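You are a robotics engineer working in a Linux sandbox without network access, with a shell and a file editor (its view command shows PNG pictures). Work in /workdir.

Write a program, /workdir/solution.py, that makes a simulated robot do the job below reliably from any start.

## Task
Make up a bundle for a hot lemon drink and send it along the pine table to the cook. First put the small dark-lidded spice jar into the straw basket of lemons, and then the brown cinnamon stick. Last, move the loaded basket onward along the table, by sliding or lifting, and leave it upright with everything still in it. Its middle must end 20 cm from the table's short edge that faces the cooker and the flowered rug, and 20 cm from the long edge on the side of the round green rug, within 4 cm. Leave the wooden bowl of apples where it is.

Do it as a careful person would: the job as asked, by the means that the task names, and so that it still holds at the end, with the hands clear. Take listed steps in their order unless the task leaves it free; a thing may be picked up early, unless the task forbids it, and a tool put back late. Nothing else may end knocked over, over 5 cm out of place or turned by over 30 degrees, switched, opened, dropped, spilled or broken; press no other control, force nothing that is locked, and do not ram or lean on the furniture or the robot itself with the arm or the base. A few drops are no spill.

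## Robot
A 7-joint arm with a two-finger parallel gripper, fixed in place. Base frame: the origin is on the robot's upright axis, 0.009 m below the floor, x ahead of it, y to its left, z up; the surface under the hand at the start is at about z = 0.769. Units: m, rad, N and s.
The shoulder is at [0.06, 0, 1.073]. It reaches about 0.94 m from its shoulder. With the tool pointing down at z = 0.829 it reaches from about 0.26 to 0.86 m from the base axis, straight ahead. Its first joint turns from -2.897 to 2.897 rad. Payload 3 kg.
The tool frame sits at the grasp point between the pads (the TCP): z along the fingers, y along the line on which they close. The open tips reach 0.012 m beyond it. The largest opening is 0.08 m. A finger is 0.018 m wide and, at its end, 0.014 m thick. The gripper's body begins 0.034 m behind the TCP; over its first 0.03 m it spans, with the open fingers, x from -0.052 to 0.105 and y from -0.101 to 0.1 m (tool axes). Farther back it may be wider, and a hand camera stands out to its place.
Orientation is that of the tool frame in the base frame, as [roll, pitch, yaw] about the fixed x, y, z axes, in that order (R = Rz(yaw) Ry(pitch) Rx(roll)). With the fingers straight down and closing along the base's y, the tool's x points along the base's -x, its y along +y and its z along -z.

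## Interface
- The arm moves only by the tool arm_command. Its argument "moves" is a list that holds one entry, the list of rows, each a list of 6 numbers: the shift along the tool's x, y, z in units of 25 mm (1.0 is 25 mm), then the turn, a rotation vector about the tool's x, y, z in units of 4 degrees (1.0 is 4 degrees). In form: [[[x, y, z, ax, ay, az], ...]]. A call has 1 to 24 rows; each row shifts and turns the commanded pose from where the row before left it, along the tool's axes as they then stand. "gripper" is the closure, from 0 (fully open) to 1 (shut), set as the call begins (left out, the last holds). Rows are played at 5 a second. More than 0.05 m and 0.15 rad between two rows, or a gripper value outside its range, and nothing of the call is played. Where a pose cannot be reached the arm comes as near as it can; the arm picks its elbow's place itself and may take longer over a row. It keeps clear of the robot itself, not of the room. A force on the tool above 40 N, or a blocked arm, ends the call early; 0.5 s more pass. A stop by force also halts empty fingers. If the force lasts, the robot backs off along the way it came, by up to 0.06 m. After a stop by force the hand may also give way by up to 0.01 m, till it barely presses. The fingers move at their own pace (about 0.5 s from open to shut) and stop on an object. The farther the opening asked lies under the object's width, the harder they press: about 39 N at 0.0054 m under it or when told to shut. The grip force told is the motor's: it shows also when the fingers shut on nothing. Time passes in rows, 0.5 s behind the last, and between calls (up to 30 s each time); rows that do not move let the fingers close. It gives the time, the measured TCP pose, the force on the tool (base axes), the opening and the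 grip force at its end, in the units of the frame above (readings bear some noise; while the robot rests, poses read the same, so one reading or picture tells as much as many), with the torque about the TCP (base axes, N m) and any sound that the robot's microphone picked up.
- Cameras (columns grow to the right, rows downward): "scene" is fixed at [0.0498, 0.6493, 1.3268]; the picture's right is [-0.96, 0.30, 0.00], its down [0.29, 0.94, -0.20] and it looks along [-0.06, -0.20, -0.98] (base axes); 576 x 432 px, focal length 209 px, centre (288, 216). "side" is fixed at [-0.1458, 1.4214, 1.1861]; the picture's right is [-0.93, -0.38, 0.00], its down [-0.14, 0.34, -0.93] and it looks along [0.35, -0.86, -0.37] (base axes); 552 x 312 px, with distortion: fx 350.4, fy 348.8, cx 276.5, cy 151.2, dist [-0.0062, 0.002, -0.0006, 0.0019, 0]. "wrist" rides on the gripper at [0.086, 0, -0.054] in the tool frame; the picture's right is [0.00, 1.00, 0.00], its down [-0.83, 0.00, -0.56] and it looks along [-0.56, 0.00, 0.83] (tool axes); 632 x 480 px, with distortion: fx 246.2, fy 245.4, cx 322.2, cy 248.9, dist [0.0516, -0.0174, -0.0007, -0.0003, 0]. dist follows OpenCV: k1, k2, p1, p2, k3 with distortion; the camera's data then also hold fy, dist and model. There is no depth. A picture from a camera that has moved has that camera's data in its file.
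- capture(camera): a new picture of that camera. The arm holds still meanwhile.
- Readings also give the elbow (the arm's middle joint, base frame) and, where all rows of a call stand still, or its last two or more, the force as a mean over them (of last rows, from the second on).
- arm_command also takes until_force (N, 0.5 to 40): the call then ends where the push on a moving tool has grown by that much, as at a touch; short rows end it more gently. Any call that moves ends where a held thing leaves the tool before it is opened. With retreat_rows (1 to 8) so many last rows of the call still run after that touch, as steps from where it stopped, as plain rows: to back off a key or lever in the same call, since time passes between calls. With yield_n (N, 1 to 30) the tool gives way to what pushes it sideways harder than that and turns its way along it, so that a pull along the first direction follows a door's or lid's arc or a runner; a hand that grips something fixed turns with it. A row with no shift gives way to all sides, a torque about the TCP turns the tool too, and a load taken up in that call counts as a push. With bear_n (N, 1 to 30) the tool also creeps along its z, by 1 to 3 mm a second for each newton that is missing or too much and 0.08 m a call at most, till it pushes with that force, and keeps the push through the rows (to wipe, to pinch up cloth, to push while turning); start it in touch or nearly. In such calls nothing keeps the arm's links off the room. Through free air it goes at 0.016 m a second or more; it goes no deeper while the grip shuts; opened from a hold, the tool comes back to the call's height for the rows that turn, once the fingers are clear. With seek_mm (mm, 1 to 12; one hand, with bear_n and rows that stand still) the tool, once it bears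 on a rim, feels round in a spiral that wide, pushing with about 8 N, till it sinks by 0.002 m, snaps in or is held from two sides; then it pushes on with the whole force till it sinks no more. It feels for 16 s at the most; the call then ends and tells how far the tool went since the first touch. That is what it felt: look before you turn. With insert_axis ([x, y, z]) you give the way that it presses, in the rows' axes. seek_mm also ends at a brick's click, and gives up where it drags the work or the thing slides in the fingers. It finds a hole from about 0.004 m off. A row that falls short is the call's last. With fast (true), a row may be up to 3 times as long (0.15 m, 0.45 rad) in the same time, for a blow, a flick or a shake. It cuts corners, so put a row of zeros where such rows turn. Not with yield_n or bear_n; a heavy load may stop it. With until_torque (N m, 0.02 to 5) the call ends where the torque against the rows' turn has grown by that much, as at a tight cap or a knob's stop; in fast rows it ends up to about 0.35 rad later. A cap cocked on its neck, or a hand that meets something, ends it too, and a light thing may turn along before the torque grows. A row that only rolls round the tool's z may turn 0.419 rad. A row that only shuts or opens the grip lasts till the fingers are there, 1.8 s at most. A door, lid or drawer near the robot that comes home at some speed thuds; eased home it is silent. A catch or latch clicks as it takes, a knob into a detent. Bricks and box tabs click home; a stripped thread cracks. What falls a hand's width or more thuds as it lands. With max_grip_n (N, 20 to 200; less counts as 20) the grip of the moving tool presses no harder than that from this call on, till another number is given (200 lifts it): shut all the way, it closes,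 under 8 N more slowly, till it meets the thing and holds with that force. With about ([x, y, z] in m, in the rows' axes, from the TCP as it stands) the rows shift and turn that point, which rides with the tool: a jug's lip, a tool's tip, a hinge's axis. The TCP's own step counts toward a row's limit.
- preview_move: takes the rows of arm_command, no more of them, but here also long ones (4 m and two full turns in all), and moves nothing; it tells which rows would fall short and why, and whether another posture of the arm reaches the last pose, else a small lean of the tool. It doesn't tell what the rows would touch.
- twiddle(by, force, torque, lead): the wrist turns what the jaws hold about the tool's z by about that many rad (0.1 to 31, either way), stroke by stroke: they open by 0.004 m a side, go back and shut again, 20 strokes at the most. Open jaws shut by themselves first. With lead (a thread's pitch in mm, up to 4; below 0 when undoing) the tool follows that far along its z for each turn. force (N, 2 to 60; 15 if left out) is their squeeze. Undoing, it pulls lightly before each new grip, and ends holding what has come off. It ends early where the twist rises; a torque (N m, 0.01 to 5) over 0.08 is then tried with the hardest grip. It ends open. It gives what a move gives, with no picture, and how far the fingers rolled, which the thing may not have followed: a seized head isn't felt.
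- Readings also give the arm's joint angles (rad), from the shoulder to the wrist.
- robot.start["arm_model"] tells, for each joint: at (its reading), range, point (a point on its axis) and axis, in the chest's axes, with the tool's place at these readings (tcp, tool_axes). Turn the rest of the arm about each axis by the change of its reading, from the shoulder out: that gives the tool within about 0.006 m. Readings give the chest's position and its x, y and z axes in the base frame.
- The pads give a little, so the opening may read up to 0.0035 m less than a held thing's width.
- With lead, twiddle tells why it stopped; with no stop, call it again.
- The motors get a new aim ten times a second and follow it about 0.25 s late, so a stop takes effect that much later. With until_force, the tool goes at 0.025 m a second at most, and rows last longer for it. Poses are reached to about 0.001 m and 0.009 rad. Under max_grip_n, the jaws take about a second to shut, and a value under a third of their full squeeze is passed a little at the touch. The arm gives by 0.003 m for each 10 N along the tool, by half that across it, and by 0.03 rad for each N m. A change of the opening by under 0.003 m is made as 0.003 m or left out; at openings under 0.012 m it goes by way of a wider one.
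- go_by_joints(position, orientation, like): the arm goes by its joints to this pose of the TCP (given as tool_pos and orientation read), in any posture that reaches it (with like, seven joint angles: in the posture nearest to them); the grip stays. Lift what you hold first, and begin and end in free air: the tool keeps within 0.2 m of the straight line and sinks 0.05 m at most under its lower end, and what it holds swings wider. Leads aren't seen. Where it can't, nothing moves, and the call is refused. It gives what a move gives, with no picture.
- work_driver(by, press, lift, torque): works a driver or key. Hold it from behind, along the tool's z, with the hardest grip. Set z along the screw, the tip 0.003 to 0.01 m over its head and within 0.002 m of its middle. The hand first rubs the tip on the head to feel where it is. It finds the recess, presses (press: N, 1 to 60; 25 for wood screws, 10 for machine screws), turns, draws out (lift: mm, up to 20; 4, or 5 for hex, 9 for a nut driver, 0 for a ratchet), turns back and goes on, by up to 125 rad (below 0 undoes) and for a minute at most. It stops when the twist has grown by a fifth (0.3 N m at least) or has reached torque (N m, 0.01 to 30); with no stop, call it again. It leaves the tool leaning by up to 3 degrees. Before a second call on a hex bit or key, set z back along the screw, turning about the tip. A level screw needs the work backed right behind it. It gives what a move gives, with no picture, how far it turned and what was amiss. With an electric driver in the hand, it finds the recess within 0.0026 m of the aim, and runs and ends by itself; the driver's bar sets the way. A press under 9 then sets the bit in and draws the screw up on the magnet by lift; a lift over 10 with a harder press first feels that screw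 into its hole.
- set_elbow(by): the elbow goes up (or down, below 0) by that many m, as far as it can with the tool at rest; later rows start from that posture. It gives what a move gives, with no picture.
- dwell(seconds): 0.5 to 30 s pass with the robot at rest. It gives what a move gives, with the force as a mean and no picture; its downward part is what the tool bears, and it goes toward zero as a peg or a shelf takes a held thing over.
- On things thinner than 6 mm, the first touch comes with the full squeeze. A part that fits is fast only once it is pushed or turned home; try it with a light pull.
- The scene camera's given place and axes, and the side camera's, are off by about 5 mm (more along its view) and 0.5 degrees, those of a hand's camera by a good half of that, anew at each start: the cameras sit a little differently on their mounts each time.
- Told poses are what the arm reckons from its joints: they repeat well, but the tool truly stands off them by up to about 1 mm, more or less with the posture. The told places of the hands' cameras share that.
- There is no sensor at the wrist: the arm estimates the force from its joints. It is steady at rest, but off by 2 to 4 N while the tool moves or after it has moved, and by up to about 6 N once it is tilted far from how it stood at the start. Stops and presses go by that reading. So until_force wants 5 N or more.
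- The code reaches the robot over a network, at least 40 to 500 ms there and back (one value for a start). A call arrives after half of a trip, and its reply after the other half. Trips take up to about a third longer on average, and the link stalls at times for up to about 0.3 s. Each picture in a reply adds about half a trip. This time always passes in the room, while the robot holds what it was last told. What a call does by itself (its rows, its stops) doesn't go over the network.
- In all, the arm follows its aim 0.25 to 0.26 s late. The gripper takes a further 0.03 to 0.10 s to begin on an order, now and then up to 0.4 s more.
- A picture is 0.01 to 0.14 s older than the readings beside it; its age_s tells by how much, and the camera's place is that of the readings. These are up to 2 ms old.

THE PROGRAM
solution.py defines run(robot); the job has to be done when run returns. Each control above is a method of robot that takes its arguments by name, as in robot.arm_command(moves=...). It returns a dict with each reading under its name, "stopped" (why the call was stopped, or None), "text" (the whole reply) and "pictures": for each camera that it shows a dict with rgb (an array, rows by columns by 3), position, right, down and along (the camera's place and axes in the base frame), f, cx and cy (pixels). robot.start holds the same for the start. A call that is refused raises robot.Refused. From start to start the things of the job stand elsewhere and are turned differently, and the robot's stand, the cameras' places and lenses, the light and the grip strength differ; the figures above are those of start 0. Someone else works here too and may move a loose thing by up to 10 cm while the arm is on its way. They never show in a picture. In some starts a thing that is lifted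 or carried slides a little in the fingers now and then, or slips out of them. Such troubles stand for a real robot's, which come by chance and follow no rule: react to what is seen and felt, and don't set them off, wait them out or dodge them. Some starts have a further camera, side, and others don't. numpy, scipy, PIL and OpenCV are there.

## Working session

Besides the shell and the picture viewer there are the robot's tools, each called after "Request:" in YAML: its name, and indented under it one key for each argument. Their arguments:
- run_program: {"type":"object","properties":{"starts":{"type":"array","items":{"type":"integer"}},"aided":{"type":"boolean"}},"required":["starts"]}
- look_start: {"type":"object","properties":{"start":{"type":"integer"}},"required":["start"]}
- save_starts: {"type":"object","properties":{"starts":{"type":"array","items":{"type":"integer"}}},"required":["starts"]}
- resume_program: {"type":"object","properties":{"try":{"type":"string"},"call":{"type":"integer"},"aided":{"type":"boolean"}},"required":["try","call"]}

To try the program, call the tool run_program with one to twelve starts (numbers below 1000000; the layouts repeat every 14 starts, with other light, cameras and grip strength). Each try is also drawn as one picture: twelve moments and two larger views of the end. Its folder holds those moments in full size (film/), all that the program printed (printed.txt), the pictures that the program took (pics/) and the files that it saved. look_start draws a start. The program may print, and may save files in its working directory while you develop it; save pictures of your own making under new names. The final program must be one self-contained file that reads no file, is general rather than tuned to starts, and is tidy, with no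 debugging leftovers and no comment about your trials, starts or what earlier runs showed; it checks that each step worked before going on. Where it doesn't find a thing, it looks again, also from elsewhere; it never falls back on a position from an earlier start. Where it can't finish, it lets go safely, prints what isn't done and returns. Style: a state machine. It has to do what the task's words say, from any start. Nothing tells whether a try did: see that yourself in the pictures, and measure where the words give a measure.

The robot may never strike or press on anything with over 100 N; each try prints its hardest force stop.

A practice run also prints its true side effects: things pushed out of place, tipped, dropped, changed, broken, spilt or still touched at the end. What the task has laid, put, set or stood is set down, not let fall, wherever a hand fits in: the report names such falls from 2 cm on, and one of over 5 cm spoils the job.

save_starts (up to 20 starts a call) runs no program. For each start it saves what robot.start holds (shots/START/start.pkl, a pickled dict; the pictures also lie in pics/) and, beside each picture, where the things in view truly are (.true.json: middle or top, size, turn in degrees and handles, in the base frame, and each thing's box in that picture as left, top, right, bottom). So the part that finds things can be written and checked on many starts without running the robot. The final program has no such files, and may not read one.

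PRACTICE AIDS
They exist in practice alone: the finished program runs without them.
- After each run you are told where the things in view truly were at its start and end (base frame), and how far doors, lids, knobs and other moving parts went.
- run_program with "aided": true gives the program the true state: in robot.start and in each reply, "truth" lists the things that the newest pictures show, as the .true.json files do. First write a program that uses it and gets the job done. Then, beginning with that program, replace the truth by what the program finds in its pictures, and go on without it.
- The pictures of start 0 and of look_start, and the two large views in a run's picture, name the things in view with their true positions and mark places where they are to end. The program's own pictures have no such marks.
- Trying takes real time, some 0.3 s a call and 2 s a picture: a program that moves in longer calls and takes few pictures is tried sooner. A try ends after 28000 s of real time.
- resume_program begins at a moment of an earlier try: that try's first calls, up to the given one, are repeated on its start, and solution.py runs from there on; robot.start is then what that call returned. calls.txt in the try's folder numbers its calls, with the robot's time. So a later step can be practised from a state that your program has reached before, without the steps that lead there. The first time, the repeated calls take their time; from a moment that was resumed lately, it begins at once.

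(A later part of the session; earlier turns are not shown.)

View /workdir/tmp/a.png

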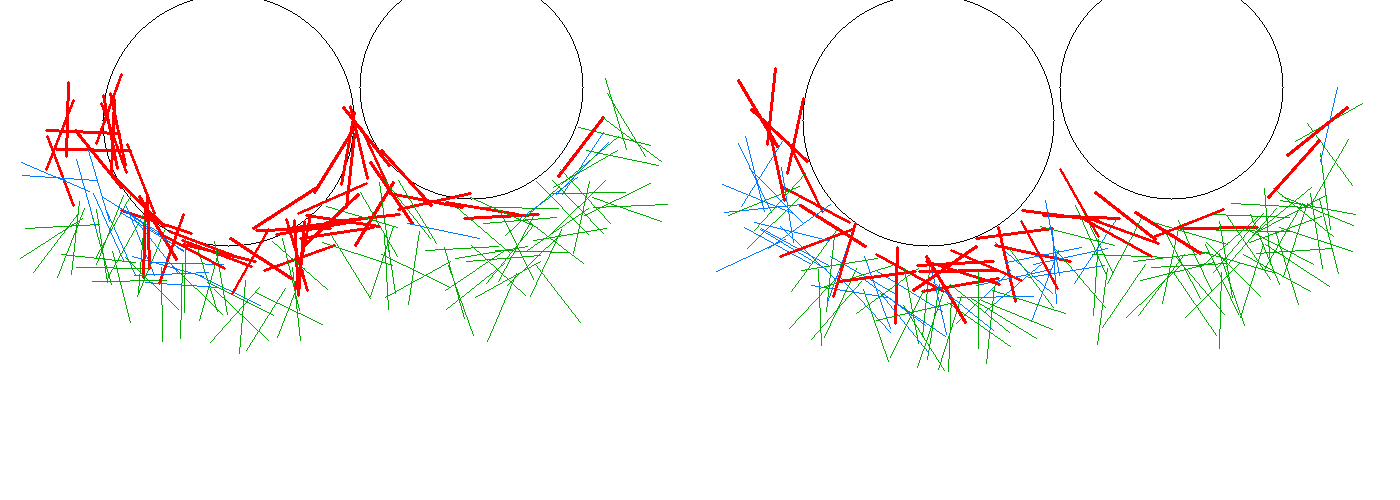

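View /workdir/tmp/b.png

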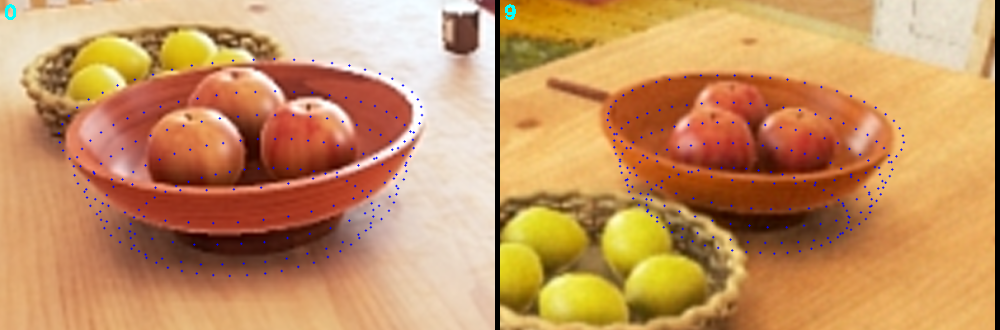

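```bash
cd /workdir && ls && wc -l src/*.py && cat src/00_head.py src/10_geometry.py src/12_bodies.py src/15_hand.py src/20_view.py
```

```text
data
dev
pics
runs
shots
solution.py
src
src_bak1
start0
tmp
   88 src/00_head.py
   66 src/10_geometry.py
   59 src/12_bodies.py
   97 src/15_hand.py
  163 src/20_view.py
  158 src/30_table.py
   62 src/40_jar.py
  104 src/45_basket.py
  117 src/50_stick.py
  182 src/60_plans.py
  113 src/70_arm.py
  406 src/80_job.py
 1615 total
"""Put the spice jar and the cinnamon stick into the lemon basket, then slide it to the cook.

The program is a state machine (class Job). Things are measured with the wrist camera,
looked at again before each touch, and checked after each step. Units: m, rad, N.
"""

import contextlib
import itertools
from collections import Counter
from dataclasses import dataclass, field, replace
from enum import Enum, auto

import cv2
import numpy as np
from scipy import ndimage
from scipy.spatial.transform import Rotation

# The task.
GOAL_INSET = 0.20
GOAL_TOLERANCE = 0.04

# Rough sizes of the things; their heights count from the table top.
ROUGH_TABLE_Z = 0.765
BASKET_RADIUS = 0.12
RIM_HEIGHT = 0.047
RIM_WIDTH = 0.014
BASKET_FLOOR = 0.005
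LEMON_RADIUS = 0.028
LEMON_MIDDLE = 0.033
LEMON_TOP = 0.063
BOWL_RADIUS = 0.135
BOWL_RIM = 0.088
BOWL_TOP = 0.105
JAR_RADIUS = 0.022
JAR_LENGTH = 0.085
LID_RADIUS = 0.0205
LID_DEPTH = 0.015
STICK_RADIUS = 0.006
STICK_LENGTHS = (0.070, 0.096)

# The robot.
SHOULDER = np.array([0.06, 0.0, 1.073])
UPPER_ARM = 0.3266
FOREARM = 0.3928
FOREARM_KINK = 0.212
WRIST_OFFSET = 0.088
HAND_LENGTH = 0.207
FULL_OPENING = 0.08
TIP = 0.0123
PADS_MIDDLE = np.array([0.0026, 0.0, 0.0025])
PADS_APART = 0.088
PAD_GREY = 72

# How the work is done; heights are those of the grasp point over the table top.
SURVEY_Z = 1.25
FAR_LOOK = 0.36
CLOSE_LOOK = 0.20
TRAVEL_HEIGHT = 0.16
GAUGE_LOOK = 0.11
JAR_GRIP = 0.018
UPRIGHT_TILT = 0.35
STICK_GRIP = 0.014
STICK_HEIGHT = 0.0155
STICK_RELEASE = 0.018
RIM_OPENING = 0.028
RIM_LEAN = np.radians(18)
RIM_PLAY = 0.017
RAKE_STROKE = 0.07
TOUCH_FORCE = 7
SOFT_GRIP = 20
FIRM_GRIP = 200

# Lengths of a row of motion, which lasts 0.2 s.
BRISK = 0.04
STEADY = 0.025
SLOW = 0.014
GUARDED = 0.005
CREEPING = 0.002


class Mishap(Exception):
    """A step went wrong; the job takes stock and goes on."""


class Stuck(Exception):
    """The job can't be finished."""


# ------------------------------------------------------------------ geometry

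UP = np.array([0.0, 0.0, 1.0])


def unit(angle):
    return np.stack([np.cos(angle), np.sin(angle)], axis=-1)


CIRCLE = unit(np.linspace(0, 2 * np.pi, 48, endpoint=False))


def left_of(vector):
    return np.array([-vector[1], vector[0]])


def heading(vector):
    return float(np.arctan2(vector[1], vector[0]))


def wrap(angle, period=2 * np.pi):
    return (angle + period / 2) % period - period / 2


def length(vectors):
    return np.linalg.norm(vectors, axis=-1)


def at(xy, z):
    """Points with the given x, y and height."""
    xy = np.asarray(xy, float)[..., :2]
    return np.concatenate([xy, np.broadcast_to(z, xy.shape[:-1])[..., None]], axis=-1)


def outside(first, second):
    """The distance from a body, given the distances beyond two of its faces; below 0 within."""
    corner = np.hypot(np.maximum(first, 0), np.maximum(second, 0))
    return corner + np.minimum(np.maximum(first, second), 0)


def blur(image, sigma):
    return cv2.GaussianBlur(np.asarray(image, np.float32), (0, 0), sigma)


def masked_blur(image, valid, sigma):
    return blur(image * valid, sigma) / np.maximum(blur(valid, sigma), 1e-3)


class Grid:
    """A square raster on a level plane; its first index runs along `angle`."""

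    def __init__(self, centre, half, step, angle=0.0):
        self.centre, self.step = np.array(centre[:2], float), step
        self.middle = int(round(half / step))
        self.axes = np.array([unit(angle), left_of(unit(angle))])
        self.xy = self.point(np.moveaxis(np.indices((2 * self.middle + 1,) * 2), 0, -1))

    def point(self, index):
        return self.centre + (np.asarray(index) - self.middle) * self.step @ self.axes

    def read(self, values, xy):
        index = (xy - self.centre) @ self.axes.T / self.step + self.middle
        flat = ndimage.map_coordinates(values, index.reshape(-1, 2).T, order=1, mode="nearest")
        return flat.reshape(index.shape[:-1])


@dataclass
class Rod:
    """A cylinder: the stick, or the jar with its axis toward the lid."""

    middle: np.ndarray
    axis: np.ndarray
    span: float
    radius: float

    @property
    def centre(self):
        return self.middle[:2]

    @property
    def tilt(self):
        return float(np.arccos(np.clip(self.axis[2], -1, 1)))

    def from_end(self, distance):
        return self.middle + (self.span / 2 - distance) * self.axis

    def reversed(self):
        return replace(self, axis=-self.axis)

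    def corners(self, grow=0.0):
        first = at(left_of(unit(heading(self.axis))), 0)
        ring = (self.radius + grow) * CIRCLE @ [first, np.cross(self.axis, first)]
        return np.concatenate([self.from_end(-grow) + ring, self.from_end(self.span + grow) + ring])

    def distance(self, points):
        along = (points - self.middle) @ self.axis
        aside = length(points - self.middle - along[..., None] * self.axis)
        return outside(abs(along) - self.span / 2, aside - self.radius)


@dataclass
class Dish:
    """A round vessel on the table at height z, taken as solid up to the top of its load."""

    centre: np.ndarray
    z: float
    radius: float
    foot: float
    rim: float
    top: float

    def corners(self, grow=0.0):
        rings = ((self.foot, 0), (self.radius, self.rim), (0.75 * self.radius, self.top))
        return np.concatenate([at(self.centre + (radius + grow) * CIRCLE, self.z + height)
                               for radius, height in rings])

    def radius_at(self, height):
        return self.foot + (self.radius - self.foot) * np.sqrt(np.clip(height / self.rim, 0, 1))

    def distance(self, points):
        height, aside = points[..., 2] - self.z, length(points[..., :2] - self.centre)
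        return np.minimum(outside(height - self.rim, aside - self.radius_at(height)),
                          outside(height - self.top, aside - 0.75 * self.radius))


# ------------------------------------------------------------------ the hand


def bearing(xy):
    """The direction in which the arm reaches out to a point."""
    return heading(xy[:2] - SHOULDER[:2])


@dataclass
class Pose:
    """A pose of the tool. Fingers down, its camera looks toward `yaw`; `lean` then tips it."""

    position: np.ndarray
    yaw: float
    lean: np.ndarray = field(default_factory=lambda: np.zeros(2))

    @classmethod
    def from_reading(cls, reading):
        matrix = Rotation.from_euler("xyz", reading["orientation"]).as_matrix()
        back = -matrix[:, 2]
        lean = unit(heading(back)) * np.arctan2(length(back[:2]), back[2])
        upright = Rotation.from_rotvec(-at(left_of(lean), 0)).apply(matrix[:, 0])
        return cls(np.array(reading["tool_pos"], float), heading(-upright), lean)

    @property
    def matrix(self):
        turn = Rotation.from_rotvec(at(left_of(self.lean), 0)) * Rotation.from_rotvec(self.yaw * UP)
        return turn.as_matrix() * [-1, 1, -1]

    @property
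    def twist(self):
        """The wrist's turn from the middle of its range."""
        return wrap(self.yaw - bearing(self.position) - np.pi / 4)

    def place(self, points):
        """Points given in the tool's axes, in the base frame."""
        return self.position + np.asarray(points) @ self.matrix.T

    def shifted(self, by):
        return Pose(self.position + by, self.yaw, self.lean)

    def at_height(self, z):
        return Pose(at(self.position, z), self.yaw, self.lean)

    def backed(self, distance):
        return self.shifted(-distance * self.matrix[:, 2])

    def turn_to(self, other):
        """The change of yaw on the way to another pose that keeps the wrist within its range."""
        return other.twist - self.twist + wrap(bearing(other.position) - bearing(self.position))

    def angle_to(self, other):
        return abs(self.turn_to(other)) + length(other.lean - self.lean)

    def toward(self, other, share):
        return Pose(self.position + share * (other.position - self.position),
                    self.yaw + share * self.turn_to(other),
                    self.lean + share * (other.lean - self.lean))

    def in_reach(self):
        """An estimate from the arm's lengths and its wrist's ranges, with the elbow straight up."""
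        root = self.backed(HAND_LENGTH).position - SHOULDER
        pitch = self.lean @ unit(heading(root))
        wrist = np.array([length(root[:2]), root[2]]) + WRIST_OFFSET * unit(np.pi - pitch)
        stretch, leaning = length(wrist), length(self.lean) > 0.05
        if not (0.205 if leaning else 0.17) < stretch < 0.708 or abs(self.twist) > 2.6:
            return False
        corner = np.arccos((FOREARM**2 + stretch**2 - UPPER_ARM**2) / (2 * FOREARM * stretch))
        bend = heading(wrist) - corner - FOREARM_KINK + np.pi / 2 + pitch
        return bend > 0.05 or not leaning


def box(xs, ys, zs):
    """Points that fill a box, some 12 mm apart."""
    ticks = [np.linspace(a, b, 2 + int(abs(b - a) / 0.012)) for a, b in (xs, ys, zs)]
    return np.array(list(itertools.product(*ticks)))


def finger(side, opening, grow=0.0):
    """Points on one finger, in the tool's axes."""
    inner, half = opening / 2 - grow, 0.009 + grow
    return np.array([[x, side * (inner + share * (thick + 2 * grow)), z]
                     for z, thick in ((TIP + grow, 0.014), (0.0, 0.015), (-0.012, 0.018),
                                      (-0.024, 0.026), (-0.04, 0.027))
                     for x in (-half, 0, half) for share in (0, 0.5, 1)])


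PALM = box((-0.021, 0.021), (-0.101, 0.101), (-0.055, -0.036))
HAND = np.concatenate([
    PALM,
    box((-0.031, 0.031), (-0.103, 0.103), (-0.1, -0.06)),
    box((-0.054, -0.03), (-0.02, 0.02), (-0.1, -0.055)),
    box((0.068, 0.107), (-0.018, 0.018), (-0.08, -0.04)),
    box((-0.045, 0.045), (-0.07, 0.07), (-0.13, -0.11)),
])


# ------------------------------------------------------------------ pictures


@dataclass
class Mount:
    """Corrections for the wrist camera: of its place, in the tool's axes, and of its colours."""

    offset: np.ndarray = field(default_factory=lambda: np.zeros(3))
    gain: np.ndarray = field(default_factory=lambda: np.ones(3))


class View:
    """A wrist picture with its camera model. `clear` is false where the hand is in the way."""

    def __init__(self, picture, pose, opening, mount, load=()):
        self.pose = pose
        self.position = np.array(picture["position"], float) + pose.matrix @ mount.offset
        self.axes = np.array([picture["right"], picture["down"], picture["along"]], float)
        self.focal = np.array([picture["f"], picture.get("fy", picture["f"])], float)
        self.middle = np.array([picture["cx"], picture["cy"]], float)
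        self.dist = np.array(picture.get("dist", np.zeros(5)), float)
        self.rgb = blur(picture["rgb"] * mount.gain, 0.7)
        self.clear = np.ones(self.rgb.shape[:2], bool)
        for part in (finger(-1, opening, 0.003), finger(1, opening, 0.003), PALM, *load):
            self.clear &= ~self.outline(pose.place(part))

    def project(self, points):
        local = (points - self.position) @ self.axes.T
        flat = local[..., :2] / np.maximum(local[..., 2:], 0.01)
        r2 = np.minimum((flat**2).sum(axis=-1, keepdims=True), 3.0)
        return flat * (1 + self.dist[0] * r2 + self.dist[1] * r2**2) * self.focal + self.middle

    def rays(self, pixels):
        """Directions through the pixels, scaled to a depth of one."""
        seen = ((np.asarray(pixels, float) - self.middle) / self.focal).reshape(-1, 1, 2)
        return at(cv2.undistortPoints(seen, np.eye(3), self.dist)[:, 0], 1.0) @ self.axes

    def spot(self, pixel, z):
        """The point at height z that a pixel shows."""
        ray = self.rays(pixel)[0]
        return self.position + ray * (z - self.position[2]) / min(ray[2], -1e-3)

    def shows(self, point):
        column, row = np.round(self.project(point)).astype(int)
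        rows, columns = self.clear.shape
        return 0 <= row < rows and 0 <= column < columns and self.clear[row, column]

    def outline(self, points):
        """The pixels that a convex body with these corners covers."""
        hull = cv2.convexHull(np.round(self.project(points) * 8).astype(np.int32))
        return cv2.fillConvexPoly(np.zeros(self.clear.shape, np.uint8), hull, 1, shift=3) > 0

    def flatten(self, grid, z, hiding=()):
        """The picture as it falls on the grid at height z, and where nothing hides that plane."""
        clear = self.clear.copy()
        for body in hiding:
            clear &= ~self.outline(np.maximum(body.corners(0.004), [-np.inf, -np.inf, z]))
        pixels = self.project(at(grid.xy, z)).astype(np.float32)
        rgb = cv2.remap(self.rgb, pixels, None, cv2.INTER_LINEAR, borderMode=cv2.BORDER_REPLICATE)
        return rgb, cv2.remap(clear.astype(np.uint8), pixels, None, cv2.INTER_NEAREST) > 0


def redness(rgb):
    return np.log((rgb[..., 0] + 2) / (rgb[..., 1] + 2))


def blueness(rgb):
    return (rgb[..., 2] + 2) / (rgb[..., 1] + 2)


def lightness(rgb):
    return np.log(rgb[..., 1] + 5)


def is_wood(rgb):
    return (redness(rgb) > -0.08) & (redness(rgb) < 0.6) & (blueness(rgb) < 0.88)


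def is_teak(rgb):
    return redness(rgb) > 0.56


def is_lemon(rgb):
    return (redness(rgb) < 0.33) & (blueness(rgb) < 0.42) & (rgb[..., 1] > 50)


def is_lid(rgb):
    return (redness(rgb) < -0.06) & (blueness(rgb) > 0.55) & (rgb[..., 1] < 130)


def is_rug_green(rgb):
    return (redness(rgb) < 0.13) & (blueness(rgb) < 0.72)


def tidy(mask, size):
    """The mask without specks and threads thinner than `size` cells."""
    disc = cv2.getStructuringElement(cv2.MORPH_ELLIPSE, (size, size))
    return cv2.morphologyEx(mask.astype(np.uint8), cv2.MORPH_OPEN, disc) > 0


def patches(mask, least=1):
    """The connected parts of a mask that have at least so many cells, largest first."""
    labels, _ = ndimage.label(mask)
    sizes = np.bincount(labels.ravel())[1:]
    return [labels == i + 1 for i in np.argsort(-sizes)[:12] if sizes[i] >= least]


def centroid(mask):
    """The middle of a patch in a picture, as column and row."""
    return np.array(ndimage.center_of_mass(mask))[::-1]


def crossing(sightings):
    """The point nearest to the rays through a pixel of each view, and how far they miss it."""
    rays = [view.rays(pixel)[0] for view, pixel in sightings]
    across = np.array([np.eye(3) - np.outer(ray, ray) / (ray @ ray) for ray in rays])
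    aside = np.array([each @ view.position for each, (view, _) in zip(across, sightings)])
    point = np.linalg.lstsq(across.sum(axis=0), aside.sum(axis=0), rcond=None)[0]
    return point, np.median(length(across @ point - aside))


def vote(views, grid, z, test):
    """Per cell, the share of the views that see it in which it passes the colour test."""
    flats = [view.flatten(grid, z) for view in views]
    passed = np.sum([test(rgb) & valid for rgb, valid in flats], axis=0)
    return passed / np.maximum(np.sum([valid for _, valid in flats], axis=0), 1)


def overlay(views, grid, z):
    """The mean of the views on the grid at height z; nan where none shows it."""
    flats = [view.flatten(grid, z) for view in views]
    count = np.sum([valid for _, valid in flats], axis=0)[..., None]
    total = np.sum([rgb * valid[..., None] for rgb, valid in flats], axis=0)
    return np.where(count > 0, total / np.maximum(count, 1), np.nan)


def find_mount(views):
    """Calibrate the camera on the open pads, which are grey and stay dark in all views."""
    view, pose = views[-1], views[-1].pose
    brightest = np.max([each.rgb.max(axis=-1) for each in views], axis=0)
    usual = np.median([each.rgb for each in views], axis=0)
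    centres, greys = [], []
    for side in (-0.5, 0.5):
        expected = view.project(pose.place(PADS_MIDDLE + [0, side * PADS_APART, 0]))
        left, top = np.round(expected).astype(int) - 65
        window = np.s_[top:top + 131, left:left + 131]
        dark = tidy(brightest[window] < 1.35 * blur(brightest[window], 12).min(), 7)
        for pad in patches(dark, 1400)[:1]:
            greys.append(usual[window][pad])
            if pad.sum() < 3400:
                centres.append(centroid(ndimage.binary_fill_holes(pad)) + [left, top])
    mount = Mount()
    if greys:
        grey = np.concatenate(greys)
        lit = grey.sum(axis=1) > np.median(grey.sum(axis=1))
        mount.gain = PAD_GREY / np.median(grey[lit], axis=0)
    if len(centres) == 2:
        rays = view.rays(centres)
        seen = view.position + rays.mean(axis=0) * PADS_APART / length(rays[1] - rays[0])
        mount.offset = PADS_MIDDLE - (seen - pose.position) @ pose.matrix
    return mount
```

```bash
cd /workdir && cat src/30_table.py src/40_jar.py src/45_basket.py
```

```text
# ------------------------------------------------------------------ the table


@dataclass
class Table:
    """The top: `near` is its long edge along `across`, `ends` its short edges along `along`."""

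    z: float
    angle: float
    near: float
    ends: list

    @property
    def across(self):
        return unit(self.angle)

    @property
    def along(self):
        return left_of(self.across)

    def point(self, inset, station):
        return (self.near + inset) * self.across + station * self.along

    def grid(self, step):
        return Grid(self.point(0.35, np.mean(self.ends)), np.ptp(self.ends) / 2, step, self.angle)

    def inset(self, xy):
        return xy @ self.across - self.near

    def end_margin(self, xy):
        return np.minimum(xy @ self.along - self.ends[0], self.ends[1] - xy @ self.along)

    def margin(self, xy):
        """How far a point lies inside the part of the top that the arm works on."""
        inset = self.inset(xy)
        return np.minimum(np.minimum(inset, 0.75 - inset), self.end_margin(xy))


def agreement(views, grid, z):
    """Per cell, how alike the views' fine patterns are at height z, and how much they differ."""
    total = squares = count = wood = 0.0
    for view in views:
        rgb, valid = view.flatten(grid, z)
        shade = lightness(rgb)
        detail = (masked_blur(shade, valid, 0.7) - masked_blur(shade, valid, 3)) * valid
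        total, squares = total + detail, squares + detail**2
        count, wood = count + valid, wood + (is_wood(rgb) & valid)
    shared = count > 1
    power = masked_blur(squares / np.maximum(count, 1), shared, 3)
    common = masked_blur((total**2 - squares) / np.maximum(count * (count - 1), 1), shared, 3)
    usable = shared & (wood > 0.7 * count)
    difference = np.sqrt(np.maximum(power - common, 0))
    return common / (power + 1e-6) * usable, np.where(usable, difference, 1.0)


def find_height(views, grid, z):
    """The height near z at which the wood grain of all views coincides."""
    for step in (3 * grid.step, 0.5 * grid.step):
        heights = z + step * np.arange(-4, 5)
        scores = [(np.maximum(agreement(views, grid, h)[0], 0) ** 2).sum() for h in heights]
        z = heights[np.argmax(scores)]
    return z


def fit_edge(views, z, middle, outward, half):
    """The straight edge near `middle`: a point on it and its outward angle, or None."""
    run = np.linspace(-half, half, 60)
    offsets, slopes = np.arange(-0.03, 0.051, 0.002), np.arange(-0.09, 0.091, 0.003)
    depth = offsets[:, None, None] + slopes[None, :, None] * run
    normal = unit(outward)
    points = middle + run[:, None] * left_of(normal) + depth[..., None] * normal
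    grid = Grid(middle, half + 0.02, 0.002, outward)
    total = count = 0.0
    for view in views:
        rgb, valid = view.flatten(grid, z)
        valid = ndimage.binary_erosion(valid, iterations=4)
        change = ndimage.gaussian_filter(np.log(rgb + 20), (1.5, 3, 0), order=(1, 0, 0))
        total, count = total + change * valid[..., None], count + valid
    strength = grid.read(length(total) / np.maximum(count, 1), points)
    score = np.sqrt(strength).mean(axis=-1) ** 2
    i, j = np.unravel_index(score.argmax(), score.shape)
    if score[i, j] < max(0.012, 2.5 * np.median(score[:5])):
        return None
    return middle + offsets[i] * normal, outward - np.arctan(slopes[j])


def find_table(views):
    """The table top with the edges that the views show; an unseen short edge is None."""
    centre = np.mean([view.position[:2] + 0.4 * view.axes[2, :2] for view in views], axis=0)
    z = find_height(views, Grid(centre, 0.5, 0.004), ROUGH_TABLE_Z)
    grid = Grid(centre, 0.95, 0.004)
    alike, difference = agreement(views, grid, z)
    sure = alike > 0.5
    if sure.sum() * grid.step**2 < 0.03:
        return None
    parts = patches(tidy(difference < 2 * np.percentile(difference[sure], 40), 7), 300)
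    parts = [part for part in parts if alike[part].mean() > 0.3]
    if not parts or parts[0].sum() * grid.step**2 < 0.05:
        return None
    top = np.any([part for part in parts if part.sum() > 0.15 * parts[0].sum()], axis=0)

    # The grain runs along the table, so the shade changes fastest across it.
    doubled = 0j
    for view in views:
        rgb, valid = view.flatten(grid, z)
        dx, dy = np.gradient(lightness(rgb))
        change = (dx + 1j * dy)[top & ndimage.binary_erosion(valid, iterations=2)]
        doubled += (change**2 / (abs(change) + 1e-6)).sum()
    cells = grid.xy[top]
    angle = np.angle(doubled) / 2
    if cells.mean(axis=0) @ unit(angle) < 0:
        angle += np.pi

    table = Table(z, angle, np.percentile(cells @ unit(angle), 1) - 0.015, [None, None])
    first, last = np.percentile(cells[table.inset(cells) < 0.08] @ table.along, [3, 97])
    middle = table.point(0, (first + last) / 2)
    edge = fit_edge(views, z, middle, angle + np.pi, max((last - first) / 2, 0.1))
    if edge is None:
        return None
    table.angle = wrap(edge[1] + np.pi)
    table.near = edge[0] @ table.across
    stations = cells[table.inset(cells) < 0.25] @ table.along
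    for i, (side, share) in enumerate(((-1, 0.3), (1, 99.7))):
        station = np.percentile(stations, share) + side * 0.02
        beyond = at(table.point(0.16, station + side * 0.06), z)
        edge = fit_edge(views, z, table.point(0.16, station), table.angle + side * np.pi / 2, 0.11)
        if edge is not None and sum(view.shows(beyond) for view in views) > 1:
            table.ends[i] = edge[0] @ table.along
    return table


def find_goal(views, table):
    """Where the basket is to end, judged by the two rugs; None if they don't show."""
    grid = Grid(table.point(-0.3, np.mean(table.ends)), 1.7, 0.008)
    inset, station = table.inset(grid.xy), grid.xy @ table.along
    green = pattern = count = 0.0
    for view in views:
        rgb, valid = view.flatten(grid, 0.0)
        crossing = grid.xy + (view.position[:2] - grid.xy) * table.z / view.position[2]
        valid &= np.minimum(table.inset(crossing), table.end_margin(crossing)) < -0.03
        valid &= table.inset(crossing) < 0.25
        shade = lightness(rgb)
        pattern = pattern + abs(shade - masked_blur(shade, valid, 4)) * valid
        green, count = green + (is_rug_green(blur(rgb, 2)) & valid), count + valid
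    seen = count > 0
    green = tidy(green > count / 2, 9)
    flowered = tidy((masked_blur(pattern / np.maximum(count, 1), seen, 5) > 0.11) & seen, 15)
    beyond = flowered & ~green & (inset > -0.2)
    areas = [(beyond & (side * (station - end) > 0.1)).sum() * grid.step**2
             for side, end in zip((-1, 1), table.ends)]
    DEBUG.append((areas,(green & (inset < 0)).sum() * grid.step**2))
    if (green & (inset < 0)).sum() * grid.step**2 < 0.03 or max(areas) < 0.03 + 2 * min(areas):
        return None
    if areas[1] > areas[0]:
        return table.point(GOAL_INSET, table.ends[1] - GOAL_INSET)
    return table.point(GOAL_INSET, table.ends[0] + GOAL_INSET)


# ------------------------------------------------------------------ the jar


def lid_patch(view, table):
    """The dark green patch of a lid's size that the view shows over the table, or None."""
    for patch in patches(tidy(is_lid(blur(view.rgb, 0.8)) & view.clear, 3), 30):
        spot = view.spot(centroid(patch), table.z + 0.06)
        area = patch.sum() * ((spot - view.position) @ view.axes[2] / view.focal[0]) ** 2
        if table.margin(spot[:2]) > -0.04 and 1e-4 < area < 0.01:
            return ndimage.binary_fill_holes(ndimage.binary_dilation(patch))
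    return None


def lid_outline(view, jar):
    lid = Rod(jar.from_end(LID_DEPTH / 2), jar.axis, LID_DEPTH, LID_RADIUS)
    return view.outline(lid.corners(-0.001)) & view.clear


def jar_match(sightings, jar):
    """From 0 to 1, how well the pictures show this lid and a dark or labelled body behind it."""
    scores = []
    for view, patch in sightings:
        lid = lid_outline(view, jar)
        body = view.rgb[view.outline(jar.corners(-0.008)) & view.clear | patch]
        filled = (body[:, 1] < 1.7 * np.median(view.rgb[patch, 1])) | (blueness(body) > 0.82)
        scores.append((patch & lid).sum() / (patch | lid).sum() * (1 + filled.mean()) / 2)
    return np.mean(scores)


def find_jar(views, table):
    """The jar, however it stands or lies, or None unless two views agree on its whole lid."""
    sightings = [(view, lid_patch(view, table)) for view in views]
    sightings = [(view, patch) for view, patch in sightings
                 if patch is not None and ndimage.binary_erosion(view.clear)[patch].all()]
    if len(sightings) < 2:
        return None
    lid, miss = crossing([(view, centroid(patch)) for view, patch in sightings])
    height = lid[2] - table.z
    if miss > 0.025 * length(lid - views[0].position) or not 0.008 < height < 0.14:
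        return None

    def jar_along(axis):
        return Rod(lid - (JAR_LENGTH - LID_DEPTH) / 2 * axis, axis, JAR_LENGTH, JAR_RADIUS)

    if height > 0.8 * JAR_LENGTH and jar_match(sightings, jar_along(UP)) > 0.72:
        return jar_along(UP)
    tilts = [np.pi / 2] if height < JAR_RADIUS + 0.012 else np.arange(0, 2.2, 0.3)
    jars = [jar_along(at(np.sin(tilt) * way, np.cos(tilt))) for tilt in tilts
            for way in CIRCLE[::1 if len(tilts) == 1 else 3]]
    return max(jars, key=lambda jar: jar_match(sightings, jar))


def jar_stays(view, table, jar):
    """Whether the view shows the lid where it was found."""
    patch, lid = lid_patch(view, table), lid_outline(view, jar)
    if patch is None or not lid.any():
        return False
    depth = (jar.from_end(0) - view.position) @ view.axes[2]
    DEBUG.append(length(centroid(patch) - centroid(lid)) * depth / view.focal[0])
    return length(centroid(patch) - centroid(lid)) * depth / view.focal[0] < 0.006


# ------------------------------------------------------------------ the basket and the bowl


@dataclass
class Basket(Dish):
    """`free` tells for each cell of `grid` how far the nearest lemon is."""

    grid: Grid = None
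    free: np.ndarray = None

    def from_lemons(self, xy):
        return self.grid.read(self.free, xy)

    def room(self, xy):
        """The radius of the free disc around a point of the basket's floor."""
        return np.minimum(self.from_lemons(xy), self.foot - length(xy - self.centre))

    def holds(self, thing):
        return thing is not None and length(thing.centre - self.centre) < self.foot

    def seats(self, thing):
        """Whether a thing is right down in the basket and not perched on the lemons."""
        return self.holds(thing) and thing.middle[2] < self.z + self.rim + 0.01

    def distance(self, points):
        """To the wall or a lemon; as the lemons give way, they count as a little smaller."""
        height, aside = points[..., 2] - self.z, length(points[..., :2] - self.centre)
        wall = outside(height - self.rim, np.maximum(aside - self.radius_at(height), self.foot - aside))
        lemons = np.hypot(np.maximum(self.from_lemons(points[..., :2]) + LEMON_RADIUS, 0),
                          np.maximum(height - LEMON_MIDDLE, 0)) - 0.8 * LEMON_RADIUS
        return np.minimum(wall, np.maximum(lemons, aside - self.radius))


def densest(views, table, test, height, radius):
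    """The middle of the disc over the table that has most of a colour, or None."""
    grid = table.grid(0.004)
    mask = tidy(vote(views, grid, table.z + height, test) > 0.6, 3) & (table.margin(grid.xy) > 0.04)
    disc = length(Grid([0, 0], radius, grid.step).xy) < radius
    density = blur(cv2.filter2D(mask.astype(np.float32), -1, disc / disc.sum()), 3)
    return grid.xy.reshape(-1, 2)[density.argmax()] if density.max() > 0.12 else None


def fit_ring(grid, radius, steps):
    """The circle of about this radius near the grid's middle that shows the given steps best.

    A step is a map, the offsets from the circle where it is high and low, and its usual size.
    Returns a score up to 1, the centre and the radius.
    """
    centre, radii = grid.centre, radius * np.arange(0.88, 1.12, 0.01)
    for half, pitch in ((0.048, 0.004), (0.004, 0.0008)):
        centres = Grid(centre, half, pitch).xy.reshape(-1, 1, 1, 2)
        score = 0.0
        for values, offsets, size in steps:
            high, low = (grid.read(values, centres + (radii[:, None, None] + offset) * CIRCLE)
                         for offset in offsets)
            score += np.nan_to_num(np.clip(high - low, -size / 4, size), nan=size / 6).mean(axis=-1)
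        i, j = np.unravel_index(score.argmax(), score.shape)
        centre = centres[i, 0, 0]
    return score[i, j] / sum(size for _, _, size in steps), centre, radii[j]


def find_bowl(views, table):
    middle = densest(views, table, is_teak, BOWL_RIM, BOWL_RADIUS)
    if middle is None:
        return None
    grid = Grid(middle, 0.22, 0.002)
    red = redness(blur(overlay(views, grid, table.z + BOWL_RIM), 1.2))
    score, centre, radius = fit_ring(grid, BOWL_RADIUS, [(red, (-0.01, -0.002), 0.5)])
    DEBUG.append(score)
    return Dish(centre, table.z, radius, 0.7 * radius, BOWL_RIM, BOWL_TOP) if score > 0.25 else None


def find_basket(views, table, jar=None):
    """The basket and the gaps between its lemons, or None. What no view shows counts as taken."""
    middle = densest(views, table, is_lemon, LEMON_MIDDLE, 0.85 * BASKET_RADIUS)
    if middle is None:
        return None

    # The rim is paler than the wall within it and less red than the wood around it.
    grid = Grid(middle, 0.21, 0.0015)
    rgb = blur(overlay(views, grid, table.z + RIM_HEIGHT), 1.2)
    pale = lightness(rgb) - 2 * np.maximum(0.5 - blueness(rgb), 0)
    score, centre, radius = fit_ring(grid, BASKET_RADIUS, [
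        (pale, (-0.0025, -0.0135), 0.6), (2 * redness(rgb), (0.009, -0.0025), 0.3)])
    DEBUG.append(score)
    if score < 0.3:
        return None

    grid = Grid(centre, radius + 0.01, 0.001)
    taken = length(grid.xy - centre) < radius - RIM_WIDTH
    hiding = [replace(jar, radius=0.8 * jar.radius)] if jar else []
    for view in views:
        rgb, valid = view.flatten(grid, table.z + LEMON_MIDDLE, hiding)
        taken &= ~tidy(~tidy(is_lemon(rgb) | ~valid, 5), 11)
    free = ndimage.distance_transform_edt(~taken) - ndimage.distance_transform_edt(taken)
    return Basket(centre, table.z, radius, 0.82 * radius, RIM_HEIGHT, LEMON_TOP,
                  grid, free * grid.step)


def basket_stays(view, table, basket):
    seen = find_basket([view], table)
    return seen is not None and length(seen.centre - basket.centre) < 0.018
```

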